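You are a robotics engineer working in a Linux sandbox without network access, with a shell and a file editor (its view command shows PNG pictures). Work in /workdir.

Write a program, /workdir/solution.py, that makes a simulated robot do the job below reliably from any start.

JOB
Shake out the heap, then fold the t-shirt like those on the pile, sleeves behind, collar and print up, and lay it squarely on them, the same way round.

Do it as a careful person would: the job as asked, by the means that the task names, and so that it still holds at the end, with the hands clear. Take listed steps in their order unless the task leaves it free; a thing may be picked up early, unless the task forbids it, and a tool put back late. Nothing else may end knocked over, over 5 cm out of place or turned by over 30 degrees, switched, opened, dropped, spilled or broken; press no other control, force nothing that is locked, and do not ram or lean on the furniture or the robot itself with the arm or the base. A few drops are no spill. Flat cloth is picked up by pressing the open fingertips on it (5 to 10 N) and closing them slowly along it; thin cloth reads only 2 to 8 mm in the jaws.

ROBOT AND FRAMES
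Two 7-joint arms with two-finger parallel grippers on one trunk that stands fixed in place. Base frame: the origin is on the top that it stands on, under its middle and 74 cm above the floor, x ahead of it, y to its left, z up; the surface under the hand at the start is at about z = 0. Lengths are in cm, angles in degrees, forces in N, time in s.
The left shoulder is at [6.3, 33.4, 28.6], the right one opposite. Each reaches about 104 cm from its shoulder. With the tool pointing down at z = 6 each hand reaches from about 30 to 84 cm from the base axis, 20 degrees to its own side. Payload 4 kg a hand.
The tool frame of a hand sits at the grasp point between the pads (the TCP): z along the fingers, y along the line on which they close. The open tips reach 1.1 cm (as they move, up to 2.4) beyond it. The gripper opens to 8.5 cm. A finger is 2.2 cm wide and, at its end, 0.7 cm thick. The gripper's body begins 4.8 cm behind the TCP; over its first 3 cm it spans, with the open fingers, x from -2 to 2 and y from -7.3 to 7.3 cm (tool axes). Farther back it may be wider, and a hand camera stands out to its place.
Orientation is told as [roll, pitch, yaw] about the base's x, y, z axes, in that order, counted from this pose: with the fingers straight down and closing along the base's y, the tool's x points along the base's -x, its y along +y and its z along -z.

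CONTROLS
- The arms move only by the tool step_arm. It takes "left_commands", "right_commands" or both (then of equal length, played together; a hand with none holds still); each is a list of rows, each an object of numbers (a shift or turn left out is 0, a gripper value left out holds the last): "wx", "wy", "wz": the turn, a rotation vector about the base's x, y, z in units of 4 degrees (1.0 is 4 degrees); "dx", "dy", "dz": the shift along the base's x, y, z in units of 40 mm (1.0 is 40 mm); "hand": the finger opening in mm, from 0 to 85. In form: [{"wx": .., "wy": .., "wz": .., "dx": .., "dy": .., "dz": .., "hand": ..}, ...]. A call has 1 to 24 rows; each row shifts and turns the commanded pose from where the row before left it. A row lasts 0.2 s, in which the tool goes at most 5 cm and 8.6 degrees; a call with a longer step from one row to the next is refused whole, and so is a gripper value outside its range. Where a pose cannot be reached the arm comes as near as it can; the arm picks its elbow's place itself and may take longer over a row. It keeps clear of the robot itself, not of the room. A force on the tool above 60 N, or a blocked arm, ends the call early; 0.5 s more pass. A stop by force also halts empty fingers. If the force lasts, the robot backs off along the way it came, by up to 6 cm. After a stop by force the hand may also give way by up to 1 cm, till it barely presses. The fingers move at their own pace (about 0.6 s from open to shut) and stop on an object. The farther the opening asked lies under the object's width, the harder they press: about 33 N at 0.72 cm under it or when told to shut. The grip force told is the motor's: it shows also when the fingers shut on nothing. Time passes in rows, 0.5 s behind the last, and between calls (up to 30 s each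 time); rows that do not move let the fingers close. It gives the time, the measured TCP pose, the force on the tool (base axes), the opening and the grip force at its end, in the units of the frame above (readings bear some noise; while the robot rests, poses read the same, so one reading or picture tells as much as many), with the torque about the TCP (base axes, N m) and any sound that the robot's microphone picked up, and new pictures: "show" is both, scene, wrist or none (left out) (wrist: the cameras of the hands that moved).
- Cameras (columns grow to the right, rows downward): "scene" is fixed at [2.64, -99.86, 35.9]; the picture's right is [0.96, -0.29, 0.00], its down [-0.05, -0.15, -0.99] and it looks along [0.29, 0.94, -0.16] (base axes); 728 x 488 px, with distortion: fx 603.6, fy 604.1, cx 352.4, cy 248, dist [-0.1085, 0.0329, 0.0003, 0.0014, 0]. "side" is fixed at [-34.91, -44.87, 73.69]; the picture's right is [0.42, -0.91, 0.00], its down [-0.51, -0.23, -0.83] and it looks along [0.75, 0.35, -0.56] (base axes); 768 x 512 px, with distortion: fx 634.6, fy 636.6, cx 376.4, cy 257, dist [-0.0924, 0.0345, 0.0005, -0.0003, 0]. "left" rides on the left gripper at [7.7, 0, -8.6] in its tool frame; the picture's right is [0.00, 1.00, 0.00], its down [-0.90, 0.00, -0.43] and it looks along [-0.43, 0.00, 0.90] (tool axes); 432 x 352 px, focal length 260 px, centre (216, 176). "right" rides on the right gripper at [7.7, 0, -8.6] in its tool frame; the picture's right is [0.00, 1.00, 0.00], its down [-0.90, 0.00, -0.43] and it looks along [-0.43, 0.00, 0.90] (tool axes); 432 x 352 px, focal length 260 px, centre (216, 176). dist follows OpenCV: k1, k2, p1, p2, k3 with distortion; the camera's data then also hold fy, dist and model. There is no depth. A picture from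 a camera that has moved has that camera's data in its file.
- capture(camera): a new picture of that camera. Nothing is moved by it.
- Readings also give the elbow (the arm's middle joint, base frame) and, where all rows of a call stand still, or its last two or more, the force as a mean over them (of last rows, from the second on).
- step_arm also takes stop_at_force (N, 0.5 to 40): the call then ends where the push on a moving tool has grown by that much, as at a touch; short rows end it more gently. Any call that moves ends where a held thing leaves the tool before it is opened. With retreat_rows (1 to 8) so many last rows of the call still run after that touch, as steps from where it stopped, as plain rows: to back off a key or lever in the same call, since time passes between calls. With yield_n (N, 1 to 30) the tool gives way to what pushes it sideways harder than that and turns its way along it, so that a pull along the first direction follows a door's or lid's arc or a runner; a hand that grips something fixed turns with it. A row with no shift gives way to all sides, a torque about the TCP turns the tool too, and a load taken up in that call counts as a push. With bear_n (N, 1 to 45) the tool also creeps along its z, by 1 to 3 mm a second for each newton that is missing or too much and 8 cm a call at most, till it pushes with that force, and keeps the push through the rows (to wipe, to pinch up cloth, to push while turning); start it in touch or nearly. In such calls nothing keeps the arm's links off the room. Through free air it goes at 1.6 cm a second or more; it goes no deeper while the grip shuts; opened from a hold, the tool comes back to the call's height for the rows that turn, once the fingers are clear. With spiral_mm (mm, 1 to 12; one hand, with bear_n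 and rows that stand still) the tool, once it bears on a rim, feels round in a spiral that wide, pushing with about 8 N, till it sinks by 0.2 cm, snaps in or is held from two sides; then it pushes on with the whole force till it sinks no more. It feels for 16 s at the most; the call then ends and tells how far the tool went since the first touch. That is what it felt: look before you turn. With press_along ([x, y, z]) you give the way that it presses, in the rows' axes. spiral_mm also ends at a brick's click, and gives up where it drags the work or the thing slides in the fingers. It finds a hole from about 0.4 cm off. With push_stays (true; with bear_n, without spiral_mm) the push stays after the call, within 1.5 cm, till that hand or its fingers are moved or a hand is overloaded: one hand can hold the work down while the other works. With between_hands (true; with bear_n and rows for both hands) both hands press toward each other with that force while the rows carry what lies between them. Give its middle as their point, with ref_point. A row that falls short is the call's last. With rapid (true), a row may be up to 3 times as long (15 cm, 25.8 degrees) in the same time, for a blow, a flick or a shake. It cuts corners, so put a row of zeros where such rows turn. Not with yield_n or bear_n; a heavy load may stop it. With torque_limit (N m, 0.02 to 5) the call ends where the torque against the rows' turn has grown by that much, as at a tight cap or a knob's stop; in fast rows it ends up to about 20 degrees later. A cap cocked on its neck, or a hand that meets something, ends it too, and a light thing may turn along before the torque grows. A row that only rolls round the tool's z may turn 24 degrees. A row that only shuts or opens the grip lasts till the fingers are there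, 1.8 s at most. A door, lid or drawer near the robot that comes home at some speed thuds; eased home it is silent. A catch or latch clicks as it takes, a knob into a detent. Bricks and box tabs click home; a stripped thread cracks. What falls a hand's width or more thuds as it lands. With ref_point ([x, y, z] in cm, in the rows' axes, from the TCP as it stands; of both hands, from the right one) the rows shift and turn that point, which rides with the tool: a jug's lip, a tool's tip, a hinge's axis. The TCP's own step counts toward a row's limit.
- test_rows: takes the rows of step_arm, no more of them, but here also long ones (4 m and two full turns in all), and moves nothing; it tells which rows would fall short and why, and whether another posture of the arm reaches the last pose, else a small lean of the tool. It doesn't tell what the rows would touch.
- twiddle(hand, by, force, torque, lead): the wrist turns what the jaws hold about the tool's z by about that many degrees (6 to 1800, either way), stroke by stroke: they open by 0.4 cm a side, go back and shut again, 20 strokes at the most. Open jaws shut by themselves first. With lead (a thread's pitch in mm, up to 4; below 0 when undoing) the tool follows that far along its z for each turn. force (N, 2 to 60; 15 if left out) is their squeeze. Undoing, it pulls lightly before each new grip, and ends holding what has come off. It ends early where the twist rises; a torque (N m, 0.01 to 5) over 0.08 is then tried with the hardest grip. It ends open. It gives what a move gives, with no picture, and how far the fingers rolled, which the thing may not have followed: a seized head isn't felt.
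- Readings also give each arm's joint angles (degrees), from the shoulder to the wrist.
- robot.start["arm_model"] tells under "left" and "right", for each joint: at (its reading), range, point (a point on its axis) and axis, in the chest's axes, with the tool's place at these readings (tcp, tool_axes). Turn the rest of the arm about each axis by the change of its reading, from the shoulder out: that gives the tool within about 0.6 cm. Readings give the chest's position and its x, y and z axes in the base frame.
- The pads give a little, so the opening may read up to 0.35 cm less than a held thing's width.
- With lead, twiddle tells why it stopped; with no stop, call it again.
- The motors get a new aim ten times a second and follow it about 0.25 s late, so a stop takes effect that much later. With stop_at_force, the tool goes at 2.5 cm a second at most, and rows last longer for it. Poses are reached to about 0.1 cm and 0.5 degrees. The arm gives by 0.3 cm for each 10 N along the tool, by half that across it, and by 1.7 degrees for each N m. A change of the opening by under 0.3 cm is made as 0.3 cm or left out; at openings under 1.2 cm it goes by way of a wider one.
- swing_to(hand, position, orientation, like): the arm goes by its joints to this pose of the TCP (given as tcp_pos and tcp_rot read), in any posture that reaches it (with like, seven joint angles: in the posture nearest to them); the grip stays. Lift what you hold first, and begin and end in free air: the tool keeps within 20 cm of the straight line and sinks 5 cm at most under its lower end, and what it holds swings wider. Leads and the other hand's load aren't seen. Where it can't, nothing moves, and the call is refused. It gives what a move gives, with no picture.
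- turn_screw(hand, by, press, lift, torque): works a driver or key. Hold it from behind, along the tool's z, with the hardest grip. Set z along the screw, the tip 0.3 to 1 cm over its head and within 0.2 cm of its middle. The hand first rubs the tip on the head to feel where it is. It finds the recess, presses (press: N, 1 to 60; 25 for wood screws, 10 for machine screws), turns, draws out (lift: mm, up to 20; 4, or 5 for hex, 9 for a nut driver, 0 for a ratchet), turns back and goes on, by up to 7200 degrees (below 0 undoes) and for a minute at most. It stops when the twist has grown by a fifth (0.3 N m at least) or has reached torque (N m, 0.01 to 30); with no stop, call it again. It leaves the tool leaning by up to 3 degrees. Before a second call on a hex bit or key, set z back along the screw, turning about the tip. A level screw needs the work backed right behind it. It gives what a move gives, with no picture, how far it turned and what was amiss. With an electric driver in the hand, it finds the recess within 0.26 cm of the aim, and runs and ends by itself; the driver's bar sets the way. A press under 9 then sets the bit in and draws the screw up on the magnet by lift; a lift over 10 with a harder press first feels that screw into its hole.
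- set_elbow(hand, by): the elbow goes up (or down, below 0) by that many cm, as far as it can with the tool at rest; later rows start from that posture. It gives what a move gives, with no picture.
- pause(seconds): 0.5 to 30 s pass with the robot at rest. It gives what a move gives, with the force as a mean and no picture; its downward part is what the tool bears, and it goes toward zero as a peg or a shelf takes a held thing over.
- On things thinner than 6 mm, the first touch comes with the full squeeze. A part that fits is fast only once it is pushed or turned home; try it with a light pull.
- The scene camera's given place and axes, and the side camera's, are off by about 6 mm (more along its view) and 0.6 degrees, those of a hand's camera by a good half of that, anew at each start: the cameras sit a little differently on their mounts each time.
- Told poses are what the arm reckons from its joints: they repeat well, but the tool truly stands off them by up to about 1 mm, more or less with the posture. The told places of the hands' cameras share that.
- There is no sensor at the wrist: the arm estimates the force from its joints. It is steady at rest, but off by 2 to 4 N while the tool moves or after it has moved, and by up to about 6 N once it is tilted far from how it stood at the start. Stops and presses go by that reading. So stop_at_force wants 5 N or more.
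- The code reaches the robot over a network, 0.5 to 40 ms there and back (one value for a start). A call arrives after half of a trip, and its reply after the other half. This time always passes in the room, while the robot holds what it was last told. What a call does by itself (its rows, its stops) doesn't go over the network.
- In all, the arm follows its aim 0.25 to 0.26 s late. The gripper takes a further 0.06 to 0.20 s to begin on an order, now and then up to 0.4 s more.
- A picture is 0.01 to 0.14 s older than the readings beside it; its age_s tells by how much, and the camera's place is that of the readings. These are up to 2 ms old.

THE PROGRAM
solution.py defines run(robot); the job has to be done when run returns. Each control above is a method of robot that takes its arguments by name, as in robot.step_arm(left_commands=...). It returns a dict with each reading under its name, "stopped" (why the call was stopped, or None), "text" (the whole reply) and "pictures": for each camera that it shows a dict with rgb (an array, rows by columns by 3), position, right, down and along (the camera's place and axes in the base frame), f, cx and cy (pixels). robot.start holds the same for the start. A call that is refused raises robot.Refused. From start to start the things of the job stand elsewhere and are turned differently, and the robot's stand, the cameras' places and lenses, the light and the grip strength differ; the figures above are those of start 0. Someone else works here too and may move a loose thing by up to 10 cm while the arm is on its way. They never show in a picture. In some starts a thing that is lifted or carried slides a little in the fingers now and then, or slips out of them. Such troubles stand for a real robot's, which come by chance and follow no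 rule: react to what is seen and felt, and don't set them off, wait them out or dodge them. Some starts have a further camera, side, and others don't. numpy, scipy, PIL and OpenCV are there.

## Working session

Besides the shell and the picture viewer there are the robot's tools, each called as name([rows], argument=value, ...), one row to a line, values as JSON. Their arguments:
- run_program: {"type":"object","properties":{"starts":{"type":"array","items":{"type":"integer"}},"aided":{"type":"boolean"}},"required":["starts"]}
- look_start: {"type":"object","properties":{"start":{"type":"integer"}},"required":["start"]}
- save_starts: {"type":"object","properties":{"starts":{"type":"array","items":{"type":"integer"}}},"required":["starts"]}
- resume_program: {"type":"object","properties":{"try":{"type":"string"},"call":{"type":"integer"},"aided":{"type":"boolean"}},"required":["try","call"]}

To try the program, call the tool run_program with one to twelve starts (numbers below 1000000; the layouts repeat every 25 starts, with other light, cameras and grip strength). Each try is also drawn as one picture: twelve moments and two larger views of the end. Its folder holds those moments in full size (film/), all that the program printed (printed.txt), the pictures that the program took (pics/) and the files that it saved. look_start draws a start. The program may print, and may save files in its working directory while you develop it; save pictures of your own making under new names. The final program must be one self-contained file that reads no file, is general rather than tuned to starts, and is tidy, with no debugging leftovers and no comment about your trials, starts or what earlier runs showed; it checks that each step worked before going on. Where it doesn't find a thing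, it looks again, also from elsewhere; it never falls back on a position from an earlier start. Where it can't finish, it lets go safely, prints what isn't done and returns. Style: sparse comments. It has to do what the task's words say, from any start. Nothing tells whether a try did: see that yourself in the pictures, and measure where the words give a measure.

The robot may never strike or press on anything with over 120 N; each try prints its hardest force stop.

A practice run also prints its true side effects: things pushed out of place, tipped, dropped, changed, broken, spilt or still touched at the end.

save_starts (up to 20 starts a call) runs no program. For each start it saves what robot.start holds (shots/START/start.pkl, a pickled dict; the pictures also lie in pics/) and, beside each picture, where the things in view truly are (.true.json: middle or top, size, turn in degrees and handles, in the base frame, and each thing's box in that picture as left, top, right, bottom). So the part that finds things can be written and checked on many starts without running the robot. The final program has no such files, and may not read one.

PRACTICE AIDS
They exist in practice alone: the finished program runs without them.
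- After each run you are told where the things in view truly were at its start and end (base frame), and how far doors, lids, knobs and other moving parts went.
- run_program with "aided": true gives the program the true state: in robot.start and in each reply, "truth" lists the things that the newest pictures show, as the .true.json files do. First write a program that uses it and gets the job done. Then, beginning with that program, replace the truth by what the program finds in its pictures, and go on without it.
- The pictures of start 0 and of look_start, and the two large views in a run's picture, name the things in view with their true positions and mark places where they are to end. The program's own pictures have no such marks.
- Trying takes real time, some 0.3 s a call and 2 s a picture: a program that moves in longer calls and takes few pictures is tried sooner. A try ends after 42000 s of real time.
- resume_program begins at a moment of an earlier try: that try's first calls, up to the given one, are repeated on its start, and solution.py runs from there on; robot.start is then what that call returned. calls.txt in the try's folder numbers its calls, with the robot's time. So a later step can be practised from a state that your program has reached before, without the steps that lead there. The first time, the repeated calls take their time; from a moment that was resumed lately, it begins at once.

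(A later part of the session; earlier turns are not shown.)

```bash
cd /workdir && cat src/z_dev.py dev/r0.py dev/v3.py dev/story.py dev/fake.py dev/ed.py; ls dev runs | head -150
```

```text
# ---- development only
import os, sys, time, pickle, traceback
INRUN = 'runs' in os.getcwd()
LOG = open('log.txt', 'w', buffering=1) if INRUN else sys.stdout
START = int(os.getcwd().split('start')[-1].split('_')[0]) if INRUN and 'start' in os.getcwd() else 0
T0 = time.time()
np.set_printoptions(precision=1, suppress=True, linewidth=200)
def log(*a): LOG.write(' '.join(map(str, a)) + '\n')
class Spy:
    def __init__(s, robot): s.r = robot; s.start = robot.start; s.Refused = robot.Refused; s.n = 0; s.truth = {}; s.note(robot.start)
    def note(s, r):
        for t in r.get('truth') or []:
            if 'own_corners' in t: s.truth = t
    def __getattr__(s, name):
        def call(**kw):
            r = getattr(s.r, name)(**kw); s.n += 1; s.note(r)
            who = [f.name for f in traceback.extract_stack()[:-1] if f.name not in ('play', 'follow', 'call', '<module>')][-3:]
            if 'left_tcp_pos' in r and name != 'capture':
                n = max([len(v) for v in kw.values() if isinstance(v, list)] + [0])
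                hs = [h for h in HANDS if h + '_commands' in kw or kw.get('hand') == h]
                log(f"#{s.n} [{time.time()-T0:.0f}s t={r['t']:.1f}] {name}/{n} {'>'.join(who)} {r['stopped'] or ''} " + ' | '.join(
                    f"{h[0]} {np.round(r[h+'_tcp_pos'],1).tolist()} F{r[h+'_force']} w{r[h+'_width']}/{r[h+'_finger_force']} q{np.round(r[h+'_joint angles']).astype(int).tolist()}" for h in hs))
            else: log(f"#{s.n} {name} {kw.get('camera','')} {'>'.join(who)}")
            return r
        return call
def dump(name, obj): pickle.dump(obj, open(name + '.pkl', 'wb'))
_View_init = View.__init__
VIEWS = []
def _view_init(self, pic, room, poses, own=None):
    _View_init(self, pic, room, poses, own)
    self.id = len(VIEWS); VIEWS.append(1)
    if INRUN:
        q = {k: v for k, v in pic.items() if k != 'rgb'}
        dump(f'v{self.id:03d}', (q, cv2.imencode('.png', pic['rgb'])[1], poses, own, (room.table.centre, room.table.angle)))
View.__init__ = _view_init
def _wrap(cls, name, after):
    f = getattr(cls, name)
    def g(self, *a, **k):
        r = f(self, *a, **k); after(self, r, *a); return r
    g.__name__ = name; setattr(cls, name, g)
LOOKS = []
def _looked(job, s):
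    t = job.rig.robot.truth; n = len(LOOKS); LOOKS.append(1)
    log('LOOK', n, f'area {s.area:.0f} sun {s.chart.area(s.sun):.0f} at', s.centre, 'views', len(s.chart.views), 'hems', [round(float(h[0]), 1) for h in s.hems()[:2]], 'open', t.get('lies_open'), 'top', t.get('top_z'))
    if INRUN: dump(f'look_{n}', (s.chart.views[0].id, t, s.centre)); dump(f'shape_{n}', (s.outline, [v.id for v in s.chart.views], len(job.history)))
def _sp(job, s, *a):
    if s: log('SPREAD', sorted(s.folded), s.frame.centre, round(s.frame.angle), f'misfit {s.misfit:.2f} missing {s.missing:.1f} beyond {s.beyond:.1f} hem {s.hem.min():.1f}..{s.hem.max():.1f} sides', [np.percentile(v, [0, 50, 100]).round(1).tolist() for v in s.sides.values()])
def _ap(hands, r, ways, *a):
    log('MOVE', JOB[0].history[-1], {h[0]: (w[0, :4].round(1).tolist(), w[-1, :3].round(1).tolist()) for h, w in ways.items()})
    if INRUN: dump(f'move_{len(LOOKS)-1}', (JOB[0].history[-1], ways))
JOB = []
_wrap(Job, 'find_shirt', _looked); _wrap(Job, 'spread', _sp); _wrap(Hands, 'approach', _ap)
_wrap(Job, '__init__', lambda j, r, *a: (JOB.append(j), log('TABLE', j.room.table.centre, j.room.table.angle)))
_wrap(Job, 'find_pile', lambda j, r: (log('PILE', j.room.pile.centre, np.array([j.room.pile.angle, j.room.pile.length, j.room.pile.width, j.room.pile.top])), INRUN and dump('pile', vars(j.room.pile))))
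_wrap(Places, 'best', lambda p, r, *a: log('FRAME', r and (r[0].centre, r[0].angle, round(p.costs[p.frames.index(r[0])]))))
_wrap(Job, 'halved_box', lambda j, r, *a: hasattr(j, 'measured') and log('HALVED', bool(r), r and (r.centre, round(r.angle)), np.array(j.__dict__.get('measured')[:3]) * [1, 1, 100], j.__dict__.pop('measured')[3]))
_wrap(Survey, 'change', lambda s, r, e: log('SURVEY over', np.subtract(s.reach, e.reach), 'shift', r[1], 'bare', np.array(e.reach), e.sun))
_wrap(Job, 'is_neat', lambda j, r, *a: (log('NEAT', r), after(j)))
_step = Job.step
def _logged_step(job):
    try: return _step(job)
    except (Trouble, job.rig.robot.Refused) as e:
        log('TROUBLE', e, '<', '<'.join(f.name for f in traceback.extract_tb(e.__traceback__)[:1:-1] if f.name != 'g')); raise
Job.step = _logged_step
_run = run
def run(robot):
    robot = Spy(robot)
    try: _run(robot)
    except Exception: log('CRASH', traceback.format_exc()); raise
    log('HISTORY', JOB[0].history)
ENDS = []
def after(job):
    pile = job.room.pile; c = 'efghijkl'[len(ENDS)]; ENDS.append(1)
    for k, sl in enumerate([(0, 0), .55 * pile.v, .55 * pile.u]):
        try: v = job.eyes.look_at(at(pile.centre, 5), 45 - 5 * (k > 0), sl)
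        except Trouble: continue
        log('END', v.id, job.rig.robot.truth)
        if INRUN: dump(f'look_{c}{k}', (v.id, job.rig.robot.truth, pile.centre))
# resumed-run harness
RUNNO = int(os.path.basename(os.getcwd())[:3]) if INRUN else 0
def resumed(robot, src):
    robot = Spy(robot); d = f'/workdir/runs/{src}'
    job = Job.__new__(Job)
    st = pickle.load(open(f'/workdir/shots/{START%25}/start.pkl', 'rb'))
    if 'arm_model' in robot.start: st = robot.start
    job.room = Room(st, Table(*pickle.load(open(d + '/v000.pkl', 'rb'))[4]))
    p = pickle.load(open(d + '/pile.pkl', 'rb')); dump('pile', p)
    job.room.pile = Pile(p['centre'], p['angle'], p['length'], p['width'], p['top'])
    job.rig = Rig(robot, job.room); job.eyes, job.planner = Eyes(job.rig), Planner(job.room); job.hands = Hands(job.rig, job.eyes)
    job.places = job.expected = job.frame = job.bare = None; job.folded, job.halved = frozenset(), False; job.history = []
    JOB.append(job); job.rig.settle(); job.eyes.confirm = lambda *a: None
    return job
SN = []
def snap(job, hand, tag, cams=('scene', 'side'), r=24):
    p = job.rig.now(hand)[:3] * [1, 1, .55]; ims = []
    for cam in cams:
        try: pic = job.rig.picture(cam)
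        except Exception: continue
        u, v = project(pic, p); k = pic['f'] * r / rays(pic, p)[2]
        M = np.array([[k / 140, 0, u - k], [0, k / 140, v - k]], 'f4')
        im = cv2.warpAffine(pic['rgb'][..., ::-1], M, (280, 280), flags=cv2.WARP_INVERSE_MAP | cv2.INTER_CUBIC)
        cv2.putText(im, f'{RUNNO} {tag}', (2, 13), 0, .45, (0, 0, 255), 1); cv2.imwrite(f'snap_{len(SN):02d}.png', im); SN.append(1)
MOST_MOVES=22
_neat = Job.is_neat
Job.is_neat = lambda j, *a: _neat(j, *a) and 'off' in j.history
_wrap(Rig, 'can_follow', lambda r, ok, w: log('CAN', ok))
# story.py RUN [starts]: one line per look
import sys,glob,re
for d in sorted(glob.glob(f'/workdir/runs/{int(sys.argv[1]):03d}_start*'),key=lambda d:int(d.split('start')[-1].split('_')[0])):
    n=d.split('start')[-1]
    if len(sys.argv)>2 and n not in sys.argv[2].split(','): continue
    o=[]
    for l in open(d+'/log.txt'):
        if l.startswith('LOOK'): m=re.match(r'LOOK (\d+) area (\d+) sun (\d+)',l);o.append(f' |{m[1]}:A{m[2]}'+(f'/s{m[3]}' if int(m[3])>3 else ''))
        elif l.startswith('SPREAD'): o.append(' S'+re.match(r'SPREAD (\[[^]]*\])',l)[1].replace(' ',''))
        elif l.startswith('MOVE'): o.append(' '+l[5:l.index('{')].strip().replace(' ',''))
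        elif l.startswith('FRAME'): m=re.findall(r'-?\d+',l.replace('.0','').replace('64',''));o.append(' F'+(','.join(m[:3]) if m else 'none'))
        elif l.startswith('TROUBLE'): o.append(' !'+l[8:].split('<')[0].strip().replace('the shirt has been ','').replace('the ','')[:60])
        elif l.startswith('SURVEY'): o.append(' '+l[7:l.index('bare')].replace('  ',' '))
        elif 'stack>pinch' in l and '/' in l and ' w0.' in l: o.append(' w'+'/'.join(re.findall(r' w(0\.\d+)',l)))
        elif l.startswith('NEAT'): o.append(' '+l.strip())
        elif l.startswith('CRASH'): o.append(' CRASH')
        elif l.startswith('#') and 'stopped' in l and 'stretch' not in l: o.append(' ['+l.split()[0]+' stop]')
    print(n+''.join(o))
# dry run without the simulator: python3 dev/fake.py START [v]
import sys,pickle,json,glob,numpy as np
N=int(sys.argv[1]);src=open('/workdir/solution.py').read().replace("if INRUN and 'start' in os.getcwd() else 0",f"if 0 else {N}").replace("def dump(name, obj): pickle","def dump(name, obj): return\ndef dump2(name, obj): pickle")
exec(compile(src,'solution.py','exec'))
if len(sys.argv)<3:
    _log=log
    def log(*a):
        if not str(a[0]).startswith('#'): _log(*a)
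def disc(c,r): return np.array(c)+r*heading(np.arange(0,360,15)).T
class Fake:
    class Refused(Exception): pass
    def __init__(s):
        s.start=pickle.load(open(f'/workdir/shots/{N%25}/start.pkl','rb'));s.s=dict(s.start);s.s['stopped']=None;s.n=0
        T=[t for f in glob.glob(f'/workdir/shots/{N%25}/pics/*.true.json') for t in json.load(open(f))['things'] if 'own_corners' in t][0]
        c=np.array(T['own_corners'])[2:,:2];s.F=Frame(c.mean(0),bearing(c[0]-c[1])+90);s.poly=[(0,12.3),(6,7),(9.5,0),(8,-9),(0,-12.3),(-6,-6),(-8,2),(-5,9)]
        f=f'/workdir/runs/010_start{N%25}/layout.pkl';s.pile=Pile(*pickle.load(open(f,'rb'))[2]) if os.path.exists(f) else Pile((-20,-15),-45,21,18,4);s.folded=set();s.seam=False;s.stacked=False
    def step_arm(s,**kw):
        for h in HANDS:
            rows=kw.get(h+'_commands',[]);assert len(rows)<=24
            for r in rows:
                d=np.array([r.get(k,0) for k in('dx','dy','dz')])*4;w=np.array([r.get(k,0) for k in('wx','wy','wz')])*4
                assert kw.get('rapid') or (np.linalg.norm(d)<=5 and np.linalg.norm(w)<=8.6),(d,w)
                s.s[h+'_tcp_pos']=list(s.s[h+'_tcp_pos']+d);s.s[h+'_tcp_rot']=list((Rotation.from_rotvec(w,degrees=True)*Rotation.from_euler('xyz',s.s[h+'_tcp_rot'],degrees=True)).as_euler('xyz',degrees=True))
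                if 'hand' in r: s.s[h+'_width']=max(r['hand']/10,.6);s.s[h+'_finger_force']=30*(r['hand']==0)
        return dict(s.s)
    def pause(s,**k): return dict(s.s)
    set_elbow=swing_to=pause
    def test_rows(s,**k): return {}
    def capture(s,camera):
        if camera not in HANDS: return {'pictures':s.start['pictures']}
        R=Rotation.from_euler('xyz',s.s[camera+'_tcp_rot'],degrees=True).as_matrix()@DOWN_POSE
        p=dict(position=s.s[camera+'_tcp_pos']+R@CAMERA_AT,right=R@CAMERA_AXES[0],down=R@CAMERA_AXES[1],along=R@CAMERA_AXES[2],f=260,cx=216,cy=176)
        im=np.full((352,432,3),140,'u1');y,x=np.mgrid[:352,:432];d=((x-216)/260)[...,None]*p['right']+((y-176)/260)[...,None]*p['down']+p['along']
        def fill(F,o,z,col):
            uv=F.local(p['position']+d*((z-p['position'][2])/np.minimum(d[...,2:],-1e-3)));m=np.zeros((800,800),'u1');cv2.fillPoly(m,[(np.array(o)*10+400).astype('i4')],1)
            im[cv2.remap(m,(uv[...,0]*10+400).astype('f4'),(uv[...,1]*10+400).astype('f4'),0)>0]=col
        if not s.stacked: fill(s.F,s.poly,.4,(60,140,140))
        if getattr(s,'sun',0) and not s.stacked: fill(s.F,disc((7,0),3.5),.4,(230,190,50))
        if s.seam: fill(s.F,mirrored([(-11.2,15.5),(-10.9,15.5)]),.4,(40,100,100))
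        z=7 if s.stacked else 4;fill(s.pile,mirrored([(-10.5,8.8),(10.5,8.8)]),z,(60,140,140));fill(s.pile,disc((-4,0),3),z,(230,190,50));p['rgb']=im
        return {'pictures':{camera:p}}
Rig.safe_rows=lambda r,h,w:len(w)-1
FK=Fake();LAST=[0]
_wrap(Job,'expect',lambda j,r,f,*a:LAST.__setitem__(0,f))
def _rel(hands,r,ways,*a):
    j=JOB[0];m=j.history[-1];s=FK;s.seam=False
    if m=='draw':
        w=list(ways.values())[0];P=s.F.world(s.poly);d=np.linalg.norm(P-w[0,:2],axis=1);P=P+np.clip(1.1-d/25,.15,1)[:,None]*(w[-1,:2]-w[0,:2]);s.F=Frame(P.mean(0),0);s.poly=cv2.convexHull(s.F.local(P).astype('f4'))[:,0]
    if m=='tips': s.F=LAST[0];s.poly=mirrored([(-13,16),(11,16),(17,23.5)]);s.seam=True
    if m=='hem': s.F=LAST[0];s.folded=set()
    if m.startswith('side'): s.folded.add(int(m[5:]))
    if m=='hem' or m.startswith('side'): s.poly=np.vstack([(np.array([(-21.7,9.2),(20,9.2),NECK,(19.8,0)] if k in s.folded else PATTERN[:3]+[(10,20),(14.5,18)]+PATTERN[4:])*[1,k])[::k] for k in(1,-1)])
    if m=='half': s.F=Frame(s.F.world((-1,0)),s.F.angle+180);s.poly=mirrored([(-.5,9.2),(20,9.2),NECK,(19.8,0)]);s.sun=True
    if m=='stack': s.stacked=True
    if m=='off': s.stacked=False;s.sun=0;s.F=Frame(j.places.middle,20);s.poly=[(0,12.3),(6,7),(9.5,0),(8,-9),(0,-12.3),(-6,-6),(-8,2),(-5,9)]
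_wrap(Hands,'release',_rel);MOST_MOVES=22;after=lambda j:0
run(FK);print(N,f'{time.time()-T0:.0f}s')
def sub(f,a,b):
    f='/workdir/src/'+f if '/' not in f else f
    s=open(f).read();assert s.count(a)==1,(f,a,s.count(a));open(f,'w').write(s.replace(a,b,1))
def cut(f,a,b,new):
    f='/workdir/src/'+f if '/' not in f else f
    s=open(f).read();i=s.index(a);j=s.index(b,i) if b else len(s);open(f,'w').write(s[:i]+new+s[j:])
dev:
a.png
b.png
case.py
e1.py
e2.py
e3.py
e4.py
e5.py
e6.py
e7.py
e8.py
ed.py
fake.py
fakeall.sh
fk
k1.py
kin0.py
layouts.py
lib0.py
load.py
mont.py
old_tow.py
ortho.py
ov.py
r0.py
r1.py
r2.py
r3.py
r4.py
r5.py
r6.py
r7.py
r8.py
r9.py
robust.py
sheet.py
snapb.py
snaps.py
story.py
t.py
t1.py
t10.py
t2.py
t3.py
t4.py
t5.py
t6.py
t7.py
t8.py
t9.py
tablefit.py
tables.pkl
tile.py
tr
v1.py
v2.py
v3.py
views.py
why.sh
x_common.py

runs:
002_start1
004_start0
005_start0
006_start0
007_start0
007_start25
007_start50
007_start75
008_start0
009_start0
010_start0
010_start1
010_start10
010_start11
010_start12
010_start13
010_start14
010_start15
010_start16
010_start17
010_start18
010_start19
010_start2
010_start20
010_start21
010_start22
010_start23
010_start3
010_start4
010_start5
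010_start6
010_start7
010_start8
010_start9
011_start300
011_start325
011_start350
011_start375
011_start400
011_start425
011_start450
011_start475
011_start500
011_start525
011_start550
011_start575
012_start300
012_start325
012_start350
012_start375
012_start400
012_start425
012_start450
012_start475
012_start500
012_start525
012_start550
012_start575
013_start300
013_start325
013_start350
013_start375
013_start400
013_start425
013_start450
013_start475
013_start500
013_start525
013_start550
013_start575
014_start112
014_start113
014_start114
014_start115
014_start116
014_start117
014_start118
014_start119
014_start120
014_start121
014_start122
014_start123
015_start200
015_start201
015_start202
015_start203
015_start204
```

```bash
cd /workdir && python3 dev/story.py 40; echo; python3 dev/story.py 41; cat dev/load.py dev/t10.py dev/t9.py dev/tile.py; ls runs | tail -40
```

```text
601 |0:A385/s40 stack w0.75/0.75 over [ 0.8 1.3 -0.1 0.2] shift [ 1.8 -0.2 3.5] 

625 |0:A301 F40,0,255 tips |1:A950/s15 F40,0,255 hem |2:A1412 S[] side1 |3:A1047 S[1] side-1 |4:A687 S[-1,1] half |5:A354/s39 stack w0.55/0.62 over [ 0.6 0.2 -0.  0.6] shift [ 1.3 -1.  3.6]  NEAT True off |6:A427/s19 F37,-12,225 tips |7:A739/s11 F40,0,255 hem |8:A1227 F40,0,255 hem |9:A1237 F40,0,255 hem |10:A1228 F37,-12,225 tips |11:A845 F40,0,255 tips |12:A845 F43,-6,285 hem |13:A1197 F43,0,285 hem |14:A1221 F40,0,255 hem |15:A1252 S[] side1 |16:A1016 S[1] side-1 |17:A698 S[-1,1] half |18:A372/s35 stack w0.66/0.47 !right hand holds too little cloth |19:A368/s38 stack w0.7/0.7 over [1.1 1.4 0.1 0.3] shift [ 2. -1.7 3.6]  NEAT True
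626 |0:A307 F37,-3,135 tips |1:A945/s11 F37,-3,135 hem |2:A1409 S[] side1 |3:A1057 S[1] side-1 |4:A702 S[-1,1] half |5:A363/s39 !no free way for arms |6:A364/s40 !no free way for arms |7:A363/s40 !no free way for arms |8:A364/s40 !no free way for arms |9:A363/s40 !no free way for arms |10:A363/s40 !no free way for arms |11:A363/s40 !no free way for arms |12:A364/s41 !no free way for arms |13:A363/s40 !no free way for arms |14:A364/s40 !no free way for arms |15:A363/s40 !no free way for arms |16:A363/s40 !no free way for arms |17:A364/s40 !no free way for arms |18:A363/s41 !no free way for arms |19:A364/s40 !no free way for arms |20:A364/s40 !no free way for arms |21:A363/s40 !no free way for arms
627 [#15 stop] [#20 stop] |0:A308 draw |1:A404 F37,12,105 tips |2:A938 F37,15,105 hem |3:A1403 S[] side1 |4:A1077 S[1] side-1 |5:A702 S[-1,1] half |6:A364/s37 stack w0.0/0.72 !left hand holds too little cloth |7:A362/s36 stack w0.72/0.68 over [0.9 1. 0.3 0.4] shift [inf inf inf]  NEAT False off |8:A409/s28 F37,12,105 tips |9:A687/s42 F37,12,105 tips |10:A783/s5 draw |11:A792/s13 F34,18,150 tips |12:A624/s9 F37,15,105 hem |13:A1341/s38 S[] F34,9,75 hem |14:A1219 F37,15,105 hem |15:A1272 F37,12,105 tips |16:A790 F37,15,105 hem |17:A1256/s40 F34,18,150 tips |18:A895 F37,12,105 tips |19:A792 draw |20:A725 F37,12,105 tips
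628 |0:A310 draw |1:A377 F34,9,120 tips |2:A793 F34,9,120 tips |3:A1004 F34,9,120 hem |4:A1438 S[] side1 |5:A1070 S[1] side-1 |6:A733 S[-1,1] half |7:A372/s35 stack stack stack w0.65/0.65 over [ 1.3 0.6 -0.3 1.7] shift [ 1.8 -0.2 3.9]  NEAT False off |8:A390/s24 F34,9,120 tips |9:A669/s30 F34,9,120 tips |10:A1129 F37,9,75 hem |11:A1307 F34,9,120 hem |12:A1361 S[] side1 |13:A1069 S[1] side-1 |14:A702 S[-1,1] half |15:A375/s36 stack w0.76/0.84 over [ 0.3 0.5 -0.2 2.2] shift [ 0.6 -1.3 3.5]  NEAT False off |16:A365/s20 F34,9,120 tips |17:A321 F34,9,120 tips |18:A574 F34,9,120 tips |19:A533/s4 F34,9,120 tips
632 |0:A297 F31,-3,270 tips |1:A909/s16 F31,0,285 hem |2:A1423 S[] side1 |3:A1089 S[1] side-1 |4:A732 S[-1,1] half |5:A392/s40 stack w0.4/0.6 !left hand holds too little cloth |6:A388/s39 stack w0.68/0.8 over [-0.3 -0.1 0.4 1.4] shift [ 0.4 -1.3 3.8]  NEAT True off |7:A396/s20 F31,-3,270 tips |8:A667/s17 F31,-3,270 hem |9:A749/s29 F31,0,285 tips |10:A772/s28 F31,0,285 tips |11:A770/s30 F31,0,285 tips |12:A812/s29 F31,0,285 hem |13:A1138/s36 F37,-3,165 hem [#351 stop] !stopped in row 14 (left hand): arm was blocked; commanded po |14:A348 draw |15:A382 F31,-3,270 tips |16:A736 F31,0,285 tips |17:A723 F31,0,285 !right hand fell short |18:A716 F31,0,285 tips |19:A703 F31,0,285 tips |20:A626 F34,-3,270 tips
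633 |0:A300 draw |1:A372 F40,15,120 tips |2:A803 F40,15,120 tips |3:A991 F40,15,120 hem |4:A1393 S[] side1 |5:A1031 S[1] side-1 |6:A718 S[-1,1] half |7:A361/s37 stack w0.68/0.64 !left hand fell short over [ 6.4 1.1 1.4 -0.3] shift [-2.1 1.  0. ]  NEAT False off !right hand holds too little cloth over [ 6.6 1.1 1.4 -0.3] shift [-2.1 1.  0.2]  NEAT False off !right hand holds too little cloth over [ 6.5 1.1 1.4 -0.2] shift [-2.2 1.  0.1]  NEAT False off !right hand holds too little cloth over [ 6.8 1.1 1.5 -0.2] shift [-2.2 1.  0.1]  NEAT False !pile was not found |8:A167/s27 draw |9:A299/s12 F40,15,120 tips |10:A683/s34 F40,15,120 !right hand fell short |11:A684/s36 F40,15,120 tips |12:A855 F40,15,120 tips |13:A860/s26 F40,15,120 tips |14:A586 F40,15,120 tips |15:A1030/s40 F40,15,120 tips |16:A989 F40,15,120 tips |17:A853 F40,15,120 tips
635 |0:A302 F37,-9,150 tips |1:A956/s18 F37,-9,150 hem |2:A1390 S[] side1 |3:A1030 S[1] side-1 |4:A709 S[-1,1] half |5:A367/s40 stack w0.72/0.61 over [0.5 1. 0.4 1.6] shift [ 1. -0.2 3.6]  NEAT False off |6:A439/s20 F37,-9,150 tips |7:A698/s20 F37,-9,150 tips |8:A710/s12 F37,-9,150 hem |9:A1287 F37,-9,150 tips |10:A832 F37,-9,150 tips |11:A853 F37,-9,150 tips |12:A846 F37,-9,150 tips |13:A847 F37,-9,150 tips |14:A1070 F37,-9,150 hem |15:A1353 S[] side1 |16:A1036 S[1] side-1 |17:A712 S[-1,1] half |18:A358/s36 stack w0.67/0.67 over [ 0.1 -0.3 0.6 0.2] shift [ 1.4 -0.7 4. ]  NEAT True
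636 |0:A308 F40,0,255 tips |1:A936/s13 F40,0,255 hem |2:A1373 S[] side1 |3:A1064 S[1] side-1 |4:A711 S[-1,1] half |5:A306/s36 stack w0.6/0.53 !left hand fell short over [ 0.8 -0.5 0.7 0.9] shift [ 2.2 -1.5 3.6]  NEAT True off |6:A438/s24 F37,-12,225 tips |7:A675/s29 F43,0,285 hem |8:A1359 F43,0,285 hem |9:A1338 S[] side1 |10:A1028 S[1] side-1 |11:A719 S[-1,1] half |12:A337/s35 stack w0.64/0.53 over [ 0.4 0.4 0.9 -0.1] shift [ 1.1 -0.  4.1]  NEAT True
638 |0:A298 F31,3,285 tips |1:A930/s13 F31,3,285 hem |2:A1400 S[] side1 |3:A1074 S[1] side-1 |4:A695 S[-1,1] half !right hand holds too little cloth |5:A655 S[-1,1] half |6:A377/s41 stack w0.73/0.73 over [ 0.2 -0.  0.8 1.3] shift [ 1. -0.5 3.8]  NEAT True off |7:A386/s19 F31,3,285 tips |8:A720/s19 F31,3,285 hem |9:A1215 F31,3,285 hem |10:A1264 F31,3,285 hem |11:A1286 S[] !cloth has no edge where one is expected |12:A1287 S[] !cloth has no edge where one is expected |13:A1274 S[] !cloth has no edge where one is expected |14:A1287 S[] !cloth has no edge where one is expected |15:A1275 S[] !cloth has no edge where one is expected |16:A1286 S[] !cloth has no edge where one is expected |17:A1285 S[] !cloth has no edge where one is expected |18:A1288 S[] !cloth has no edge where one is expected |19:A1275 S[] !cloth has no edge where one is expected |20:A1289 S[] !cloth has no edge where one is expected
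643 |0:A304 F40,15,120 tips |1:A950/s18 F40,15,120 hem |2:A1437 S[] side1 |3:A1105 S[1] side-1 |4:A748 S[-1,1] half !left hand holds too little cloth |5:A710 S[-1,1] half |6:A403/s37 stack w0.44/0.8 !left hand holds too little cloth |7:A390/s38 stack w0.76/0.84 over [0.6 0.4 0.6 0.5] shift [1.6 0.2 3.5]  NEAT True off |8:A435/s22 F40,15,120 tips |9:A414/s10 F40,15,120 tips |10:A382 F40,15,120 tips |11:A795/s36 F40,15,120 tips |12:A1092 F40,15,120 hem |13:A1275 F40,15,120 hem |14:A1248 F40,15,120 hem |15:A1271 S[] side1 |16:A1020 S[1] side-1 |17:A740 S[-1,1] half |18:A402/s34 stack w0.72/0.68 over [0.5 1.2 0.6 2.8] shift [ 0.8 -1.7 3.1]  NEAT False off |19:A410/s19 F40,15,120 tips
644 |0:A296 draw |1:A439/s8 F34,9,120 tips |2:A866/s18 F34,9,120 hem |3:A1361 S[] side1 |4:A1059 S[1] side-1 |5:A715 S[-1,1] half |6:A369/s39 stack stack stack stack stack w0.72/0.72 over [1. 1.8 0.1 0.2] shift [1.8 0.7 3.5]  NEAT False off |7:A369/s14 F34,9,120 tips |8:A612 F31,6,285 hem |9:A648/s4 F34,9,120 tips |10:A728/s29 F34,9,120 tips |11:A736/s29 F34,9,120 tips |12:A738/s28 F34,9,120 tips |13:A585/s5 F34,9,120 tips |14:A1009 F34,9,120 tips |15:A811 F34,6,105 hem |16:A1176/s39 F31,6,285 hem [#403 stop] |17:A654 F34,9,120 tips |18:A998 F34,9,120 hem |19:A1082/s36 F31,6,285 hem |20:A1082 F31,6,285 hem
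649 |0:A307 F40,15,120 tips |1:A946/s16 F40,15,120 hem |2:A1458 S[] side1 |3:A1118 S[1] side-1 |4:A740 S[-1,1] half |5:A356/s37 F40,15,120 tips |6:A661/s16 F40,15,120 tips |7:A936/s30 F40,15,120 tips |8:A1044 F40,15,120 hem |9:A1453 S[] side1 |10:A1108 S[1] side-1 |11:A713 S[-1,1] half !left hand holds too little cloth |12:A678 S[-1,1] half |13:A385/s40 stack w0.67/0.55 !left hand fell short over [ 7.2 0.8 1.3 -0. ] shift [-1.5 0.7 -0. ]  NEAT False off !right hand holds too little cloth over [ 7.4 0.8 1.3 -0. ] shift [-1.5 0.8 0. ]  NEAT False off !right hand holds too little cloth over [ 7.4 0.8 1.3 -0. ] shift [-1.5 0.8 -0.1]  NEAT False off !right hand holds too little cloth over [ 7.4 0.8 1.3 -0. ] shift [-1.5 0.8 -0. ]  NEAT False !pile was not found |14:A160/s22 draw |15:A308/s41 F40,15,120 tips |16:A535/s33 F40,15,120 tips |17:A819/s17 F37,6,75 hem
import pickle,time,sys,json,glob,os
for f in sorted(glob.glob('/workdir/src/[a-y]_*.py')): exec(compile(open(f).read(),f,'exec'))
sys.path.insert(0,'/workdir/dev');from mont import mont
np.set_printoptions(precision=1, suppress=True, linewidth=200)
TB=pickle.load(open('/workdir/dev/tables.pkl','rb'))
def layout(i):
    s=pickle.load(open(f'/workdir/shots/{i}/start.pkl','rb'));T=Table(*TB[i]);room=Room(s,T)
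    pile=Pile((-22,-14),-45,21,17.6,4.);heap=None
    f=f'/workdir/runs/010_start{i}/layout.pkl'
    if os.path.exists(f): pile=Pile(*pickle.load(open(f,'rb'))[2])
    for f in glob.glob(f'/workdir/shots/{i}/pics/*.true.json'):
        for t in json.load(open(f))['things']:
            if 'folded' in t['name'] and t['centre'][2]>3: pile=Pile(t['centre'],t['yaw']+90,21,17.6,4.)
            if 'own_corners' in t: heap=t
    room.pile=pile
    return s,room,heap
import glob,re,numpy as np,sys
n=0;big=[]
for f in sorted(sum([glob.glob(f'/workdir/runs/{int(r):03d}_start*/log.txt') for r in sys.argv[1:]],[])):
    last={};t0=0;fl={'l':0,'r':0}
    for l in open(f):
        m=re.match(r'#(\d+) \[\d+s t=([\d.]+)\] (\w+)/\d+ (\S+)',l)
        if not m: continue
        for h,p,q in re.findall(r'([lr]) (\[[^]]*\]) F\[[^]]*\] w\S+ q(\[[^]]*\])',l):
            q=np.array(eval(q))
            if m[3]=='swing_to' and h in last:
                n+=1;d=np.abs(q-last[h]).max()
                if d>75: print(f.split('/')[-2],m[1],h,p,last[h],'->',q,round(float(m[2])-t0,1))
            if abs(q[4])>100 and not fl[h]: print('  FLIP',f.split('/')[-2],m[1],m[4],h,p,last.get(h),q)
            fl[h]=abs(q[4])>100;last[h]=q
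        t0=float(m[2])
print(n)
exec(open('/workdir/dev/t8.py').read().split("r=setup(627)")[0])
import re
room=setup(626);st=layout(1)[0]
L=open('/workdir/runs/041_start626/log.txt').read()
p=pickle.load(open('/workdir/runs/041_start626/pile.pkl','rb'));pile=room.pile=Pile(p['centre'],p['angle'],p['length'],p['width'],p['top'])
m=re.search(r'HALVED True \(array\(\[\s*([-\d.]+)\s*,\s*([-\d.]+)\s*\]\), (-?\d+)',L);box=Frame((float(m[1]),float(m[2])),float(m[3]))
grips=box.world([(-9.3,6.5),(-9.3,-6.5)]);T=Transfer(room,grips,Frame(pile.world((-9.1,0)),pile.angle),pile.top)
class R:
    def __init__(s,st): s.start=st
rig=Rig(R(st),room)
for c,w in T.plans():
    H={h:lifted(x[0],10) for h,x in w.items()}
    print(round(c),{h:(room.alone(h,H[h])[0].round(1),room.arms[h].joints(H[h])[0][0].round()) for h in H},'apart',room.apart(*[room.alone(h,H[h])[1] for h in HANDS]))
    for a in HANDS:
        b=OTHER[a];r1=rig.route(a,rig.rest(a),H[a],rig.rest(b));r2=rig.route(b,rig.rest(b),H[b],H[a]);print('   first',a,r1 is not None,r2 is not None)
# tile.py RUN half px cols start:tag,tag ... : top views with outline, planned pinches and truth
exec(open('/workdir/dev/sheet.py').read().split("if __name__")[0])
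a=sys.argv;r=float(a[2]);s=float(a[3]);ims=[]
for item in a[5:]:
    n,tags=item.split(':');d=f'/workdir/runs/{int(a[1]):03d}_start{n}'
    tags=[os.path.basename(f)[5:-4] for f in sorted(glob.glob(d+'/look_*.pkl'),key=os.path.getmtime)] if tags=='*' else tags.split(',')
    for tag in tags:
        if not os.path.exists(f'{d}/look_{tag}.pkl'): continue
        i,t,c=pickle.load(open(f'{d}/look_{tag}.pkl','rb'));ang=0;z=.4
        if tag[0].isalpha(): pl=pickle.load(open(d+'/pile.pkl','rb'));ang=pl['angle'];z=6.5
        pic=getview(d,i)[0];im=top(pic,c,r,s,z,ang);F=Frame(c,ang)
        im=np.clip(im*(205/max(np.percentile(im,97),1)),0,255).astype('u1')
        px=lambda P:((r-F.local(np.atleast_2d(P))[:,::-1])*s).astype('i4')
        if tag[0].isalpha(): cv2.polylines(im,[px(F.world(mirrored([(-11.45,9.45),(11.45,9.45)])))],True,(0,0,255),1)
        for k,p in enumerate(t.get('own_corners',[])+[t.get('neck',[0,0,0])]): cv2.circle(im,tuple(map(int,px(p[:2])[0])),2,[(0,0,255),(255,0,255),(0,255,255)][k//2],-1)
        name=''
        if os.path.exists(f'{d}/move_{tag}.pkl'):
            name,w=pickle.load(open(f'{d}/move_{tag}.pkl','rb'))
            for k in w.values(): e=heading(k[0,3]+90)*1.75;cv2.polylines(im,[px([k[0,:2]-e,k[0,:2]+e])],False,(255,255,255),2)
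        cv2.putText(im,f'{n}:{tag} {name}',(2,13),0,.45,(0,0,255),1);ims.append(im)
mont(ims,'/workdir/dev/a.png',int(a[4]),ims[0].shape[1])
033_start11
033_start12
033_start13
033_start18
033_start2
033_start22
033_start23
033_start24
033_start3
033_start9
034_start202
035_start202
036_start202
037_start202
038_start202
039_start600
039_start601
039_start602
039_start603
039_start604
039_start605
039_start609
039_start610
039_start612
039_start614
039_start617
039_start622
040_start601
041_start625
041_start626
041_start627
041_start628
041_start632
041_start633
041_start635
041_start636
041_start638
041_start643
041_start644
041_start649
```

```bash
cd /workdir && grep -h -B1 "set_elbow\|swing_to" runs/041_start633/log.txt | cut -c1-230 | head -50; cat dev/t8.py; grep -n "stack" runs/041_start633/log.txt | cut -c1-330 | tail -14
```

```text
#5 [16s t=7.9] step_arm/24 look_from>bring>travel  r [-17.4, -15.6, 38.6] F[1.3, 0.0, 0.3] w8.52/0.1 q[65, -12, -58, 96, -15, 87, 58]
#6 [20s t=11.7] swing_to/7 bring>travel>raise_elbow  r [-17.4, -15.6, 38.7] F[1.3, 0.6, 1.5] w8.52/0.1 q[131, -6, -7, 98, -5, 84, 42]
--
#22 [512s t=60.4] step_arm/15 look_from>bring>travel  r [31.7, -24.7, 30.0] F[-1.3, 1.1, 0.8] w8.52/0.1 q[71, -8, 48, 113, 6, 72, -7]
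#23 [513s t=61.1] set_elbow/0 bring>travel>raise_elbow  r [31.8, -24.7, 30.0] F[-1.4, 1.4, 0.8] w8.52/0.0 q[71, -8, 47, 113, 6, 72, -7]
--
#49 [1623s t=115.0] step_arm/8 look_from>bring>travel  l [40.7, 21.5, 40.1] F[-1.1, 2.4, -2.0] w8.52/0.0 q[-18, 15, -28, 77, -12, 98, 109]
#50 [1623s t=115.8] set_elbow/0 bring>travel>raise_elbow  l [40.7, 21.5, 40.1] F[-1.2, 2.6, -1.8] w8.52/0.0 q[-18, 15, -28, 77, -13, 98, 109]
--
#55 [1634s t=126.4] step_arm/8 approach>bring>travel  l [47.2, 38.9, 12.8] F[-1.5, 1.1, -2.0] w3.48/0.0 q[-25, 30, -23, 107, 15, 47, 145]
#56 [1635s t=127.6] set_elbow/0 bring>travel>raise_elbow  l [47.2, 38.9, 12.7] F[-0.6, 0.9, -1.5] w3.48/0.1 q[-15, 28, -10, 107, 6, 45, 154]
--
#71 [2128s t=154.9] step_arm/8 approach>bring>travel  r [28.4, 1.7, 12.8] F[-0.3, -1.0, 0.7] w3.52/0.0 q[41, 29, -23, 108, 15, 46, -47]
#72 [2129s t=156.2] set_elbow/0 bring>travel>raise_elbow  r [28.4, 1.7, 12.8] F[-0.6, -0.9, 0.7] w3.52/0.1 q[53, 27, -6, 108, 4, 45, -37]
--
#83 [2489s t=182.7] step_arm/9 look_from>bring>travel  r [39.1, 9.7, 40.5] F[1.2, -0.5, -1.2] w8.52/0.0 q[27, 24, -30, 64, 1, 80, 36]
#84 [2491s t=184.1] set_elbow/0 bring>travel>raise_elbow  r [39.1, 9.6, 40.4] F[1.3, -0.5, -1.3] w8.52/0.1 q[38, 22, -11, 64, -8, 81, 43]
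--
#114 [3019s t=244.7] step_arm/17 approach>bring>travel  r [27.0, 28.9, 12.8] F[1.1, -0.3, -0.7] w3.52/0.0 q[64, 58, -20, 48, 18, 76, 127]
#115 [3020s t=245.8] set_elbow/0 bring>travel>raise_elbow  r [27.0, 29.0, 12.9] F[1.0, -0.7, -0.5] w3.52/0.1 q[68, 57, -10, 48, 9, 75, 132]
--
#129 [3335s t=275.0] step_arm/18 look_from>bring>travel  r [-17.2, -19.6, 37.9] F[1.0, 1.7, 0.2] w8.52/0.1 q[90, -22, -34, 107, -19, 80, 27]
#130 [3338s t=278.1] swing_to/7 bring>travel>raise_elbow  r [-17.2, -19.7, 37.9] F[1.2, -0.7, 0.2] w8.52/0.2 q[142, -16, -4, 108, -3, 75, 4]
--
#143 [3357s t=298.4] step_arm/18 look_from>bring>travel  r [-8.5, -13.8, 35.6] F[0.4, -0.2, 0.5] w8.52/0.1 q[122, -16, 12, 114, -14, 77, 57]
#144 [3357s t=299.2] set_elbow/0 bring>travel>raise_elbow  r [-8.5, -13.8, 35.6] F[0.2, -0.1, 0.6] w8.52/0.1 q[122, -16, 12, 114, -14, 77, 57]
--
#170 [4161s t=367.3] step_arm/14 look_from>bring>travel  l [24.9, 52.0, 30.0] F[0.2, -0.7, -1.1] w8.48/0.0 q[2, -7, 42, 113, 5, 72, -6]
#171 [4162s t=368.1] set_elbow/0 bring>travel>raise_elbow  l [25.0, 51.9, 30.0] F[0.6, 1.2, -1.0] w8.48/0.1 q[2, -8, 42, 113, 5, 72, -7]
--
#183 [4175s t=383.4] step_arm/3 look_from>bring>travel  r [-17.0, -19.6, 34.8] F[0.2, -0.7, 0.3] w8.52/0.1 q[114, -18, -22, 113, -12, 70, 17]
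#184 [4175s t=384.2] set_elbow/0 bring>travel>raise_elbow  r [-17.1, -19.6, 34.8] F[0.2, -0.3, 0.3] w8.52/0.1 q[114, -18, -22, 113, -11, 70, 16]
--
#187 [4179s t=388.5] step_arm/13 look_from>bring>travel  r [-34.2, -19.3, 32.4] F[0.6, 0.2, 0.3] w8.52/0.0 q[141, 36, -42, 64, 18, 106, 62]
#188 [4181s t=390.8] swing_to/7 bring>travel>raise_elbow  r [-34.2, -19.3, 32.4] F[0.1, -0.1, -0.4] w8.52/0.1 q[159, 31, -4, 65, 2, 103, 77]
--
#191 [4185s t=396.1] step_arm/18 look_from>bring>travel  r [-30.4, -4.1, 33.6] F[0.1, -0.2, 1.7] w8.52/0.2 q[154, 36, 29, 56, -15, 109, -25]
#192 [4186s t=397.2] set_elbow/0 bring>travel>raise_elbow  r [-30.4, -4.1, 33.7] F[-0.9, -0.6, 1.9] w8.52/0.0 q[149, 35, 18, 55, -10, 108, -29]
--
#214 [4212s t=429.8] step_arm/3 look_from>bring>travel  r [-17.0, -19.6, 34.8] F[0.3, -0.1, -0.3] w8.52/0.2 q[111, -18, -24, 113, -13, 71, 18]
#215 [4213s t=430.6] set_elbow/0 bring>travel>raise_elbow  r [-17.1, -19.6, 34.8] F[0.3, 0.1, -0.4] w8.52/0.0 q[111, -18, -24, 113, -12, 71, 18]
--
#218 [4217s t=434.9] step_arm/13 look_from>bring>travel  r [-34.2, -19.2, 32.4] F[-0.3, -0.4, 1.2] w8.52/0.1 q[139, 37, -44, 64, 19, 106, 61]
#219 [4218s t=437.3] swing_to/7 bring>travel>raise_elbow  r [-34.1, -19.2, 32.4] F[0.8, 0.0, 0.2] w8.52/0.0 q[158, 31, -5, 65, 2, 103, 77]
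--
#222 [4223s t=442.6] step_arm/18 look_from>bring>travel  r [-30.4, -4.1, 33.7] F[-0.5, -1.0, 0.3] w8.52/0.0 q[153, 36, 29, 56, -15, 109, -25]
#223 [4224s t=443.8] set_elbow/0 bring>travel>raise_elbow  r [-30.4, -4.1, 33.7] F[-0.4, -0.9, -0.2] w8.52/0.2 q[149, 35, 18, 55, -10, 108, -28]
--
#245 [4258s t=475.3] step_arm/3 look_from>bring>travel  r [-17.0, -19.6, 34.8] F[-0.3, 0.3, 0.3] w8.52/0.1 q[112, -18, -23, 113, -12, 71, 18]
#246 [4258s t=476.1] set_elbow/0 bring>travel>raise_elbow  r [-17.1, -19.6, 34.9] F[-0.6, 0.4, 0.3] w8.52/0.0 q[112, -18, -24, 113, -12, 71, 18]
exec(open('/workdir/dev/load.py').read())
def setup(n):
    st,room,heap=layout(n%25)
    l=[x for x in open(f'/workdir/runs/041_start{n}/log.txt') if x.startswith('TABLE')][0].replace('[',' ').replace(']',' ').split()
    room.table=Table((float(l[1]),float(l[2])),float(l[3]));return room
def show(room,h,q):
    p,ax,tool=room.arms[h].chain(q);pose_=poses_of(p[-1:],tool[None]);b,_,qq=room.arms[h].body(pose_)
    print(h,q,'elbow',p[3],'model',b[0,3],'wrist',p[5],'tcp',p[-1],'wall e/w',room.table.from_wall(p[[3,5]]),'modelq',qq[0]);return p
def seg(p): return np.vstack([np.linspace(p[i],p[j],12) for i,j in ((1,3),(3,5),(5,7))])
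r=setup(627)
for q in ([58,-21,-48,115,6,90,-22],[6,-43,-87,69,-31,105,-75],[51,-23,-61,74,-17,102,-90],[52,-22,-64,73,-24,103,-123]): p=show(r,'right',q);print('  mast',from_segments(seg(p),Room.FIXED).min())
r=setup(632);a=show(r,'left',[-5,-36,0,108,-34,103,102]);b=show(r,'right',[94,-7,-26,93,29,104,-41]);print(distance.cdist(seg(a),seg(b)).min(),from_segments(seg(a),Room.FIXED).min())
for n,L,R in ((633,[101,28,1,78,-8,55,-126],[137,14,-37,103,-3,82,34]),(633,[101,28,0,78,-9,55,-125],[147,13,-24,103,-4,80,38]),(649,[84,27,-10,79,-16,67,61],[123,9,-50,107,6,84,39]),(649,[84,27,-10,79,-16,67,60],[158,8,-10,107,3,80,46])):
    r=setup(n);a=show(r,'left',L);b=show(r,'right',R);D=distance.cdist(seg(a),seg(b));print(n,'apart',D.min(),np.unravel_index(D.argmin(),D.shape),'mast',from_segments(seg(a),Room.FIXED).min(),from_segments(seg(a),Room.FIXED).argmin())
182:MOVE stack {'l': ([47.9, 13.9, 2.6, 31.3], [-18.6, -7.2, 7.3]), 'r': ([35.7, 6.1, 2.7, -147.3], [-32.5, -12.3, 8.2])}
183:#157 test_rows  stack>g>can_follow
185:#158 [3409s t=331.4] step_arm/3 step>stack>pinch  l [48.0, 13.9, 2.9] F[-2.7, 1.9, 5.3] w4.6/1.8 q[23, 48, 11, 93, -25, 53, -29] | r [35.7, 6.2, 2.8] F[-0.2, -0.9, 3.0] w4.56/0.2 q[56, 42, 2, 106, 4, 24, 155]
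186:#159 [3500s t=333.9] step_arm/3 step>stack>pinch  l [48.2, 13.8, 3.2] F[0.3, 2.0, 6.8] w0.68/25.8 q[23, 48, 11, 93, -25, 54, -29] | r [35.8, 6.2, 2.9] F[0.6, 1.2, 6.3] w0.64/20.5 q[56, 42, 3, 106, 4, 24, 155]
187:#160 [3586s t=336.6] step_arm/7 step>stack>carry  l [48.6, 9.4, 23.8] F[0.1, 0.6, -1.3] w0.68/25.9 q[29, 34, 14, 75, -19, 82, -44] | r [36.5, 1.4, 23.9] F[-0.9, -1.3, -0.8] w0.64/19.9 q[52, 18, 1, 98, 6, 55, 158]
188:#161 [3762s t=342.2] step_arm/20 step>stack>carry  l [-8.6, -25.6, 28.0] F[-2.6, 1.0, 0.4] w0.64/25.7 q[101, 28, 1, 78, -8, 55, -126] | r [-21.6, -32.2, 28.0] F[0.2, 0.7, 1.7] w0.6/19.5 q[137, 14, -37, 103, -3, 82, 34]
189:#162 [3789s t=343.2] pause/0 step>stack>settle  
190:#163 [3833s t=344.8] step_arm/13 step>stack>carry  l [-9.1, -25.1, 27.4] F[-2.5, 2.5, -0.7] w0.64/25.2 q[101, 28, 0, 78, -9, 55, -125] | r [-22.8, -30.6, 26.6] F[-0.6, 0.4, 1.1] w0.6/20.1 q[147, 13, -24, 103, -4, 80, 38]
191:TROUBLE the left hand fell short < follow<carry<stack
634:HISTORY ['draw', 'tips', 'tips', 'hem', 'side 1', 'side -1', 'half', 'stack', 'off', 'off', 'off', 'draw', 'tips', 'tips', 'tips', 'tips', 'tips', 'tips', 'tips', 'tips', 'tips']
```

```bash
cd /workdir && python3 dev/tile.py 41 30 4.5 6 625:8,9,10,13,14,15 638:9,10,11 643:13,14,15 627:13,14,15,17 635:9,15 && echo ok
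```

```text
ok
```

View /workdir/dev/a.png

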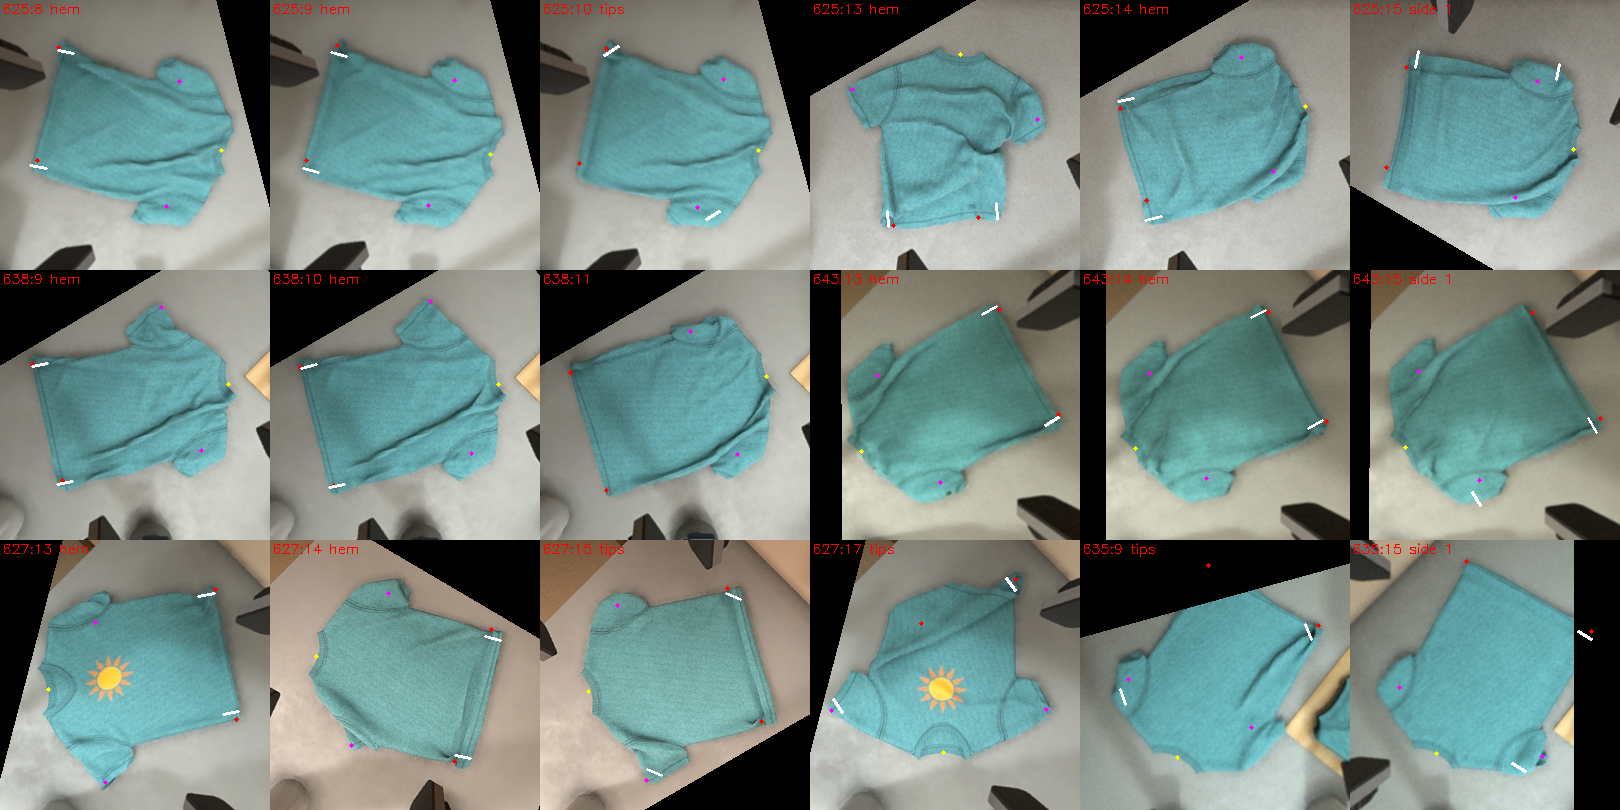

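```bash
cd /workdir && python3 dev/tile.py 41 32 4.1 6 632:8,9,10,12,13,17 635:7,8,10,12,13,14 644:8,9,10,12,14,15 633:11,12,13,14,15,16 && echo ok
```

```text
ok
```

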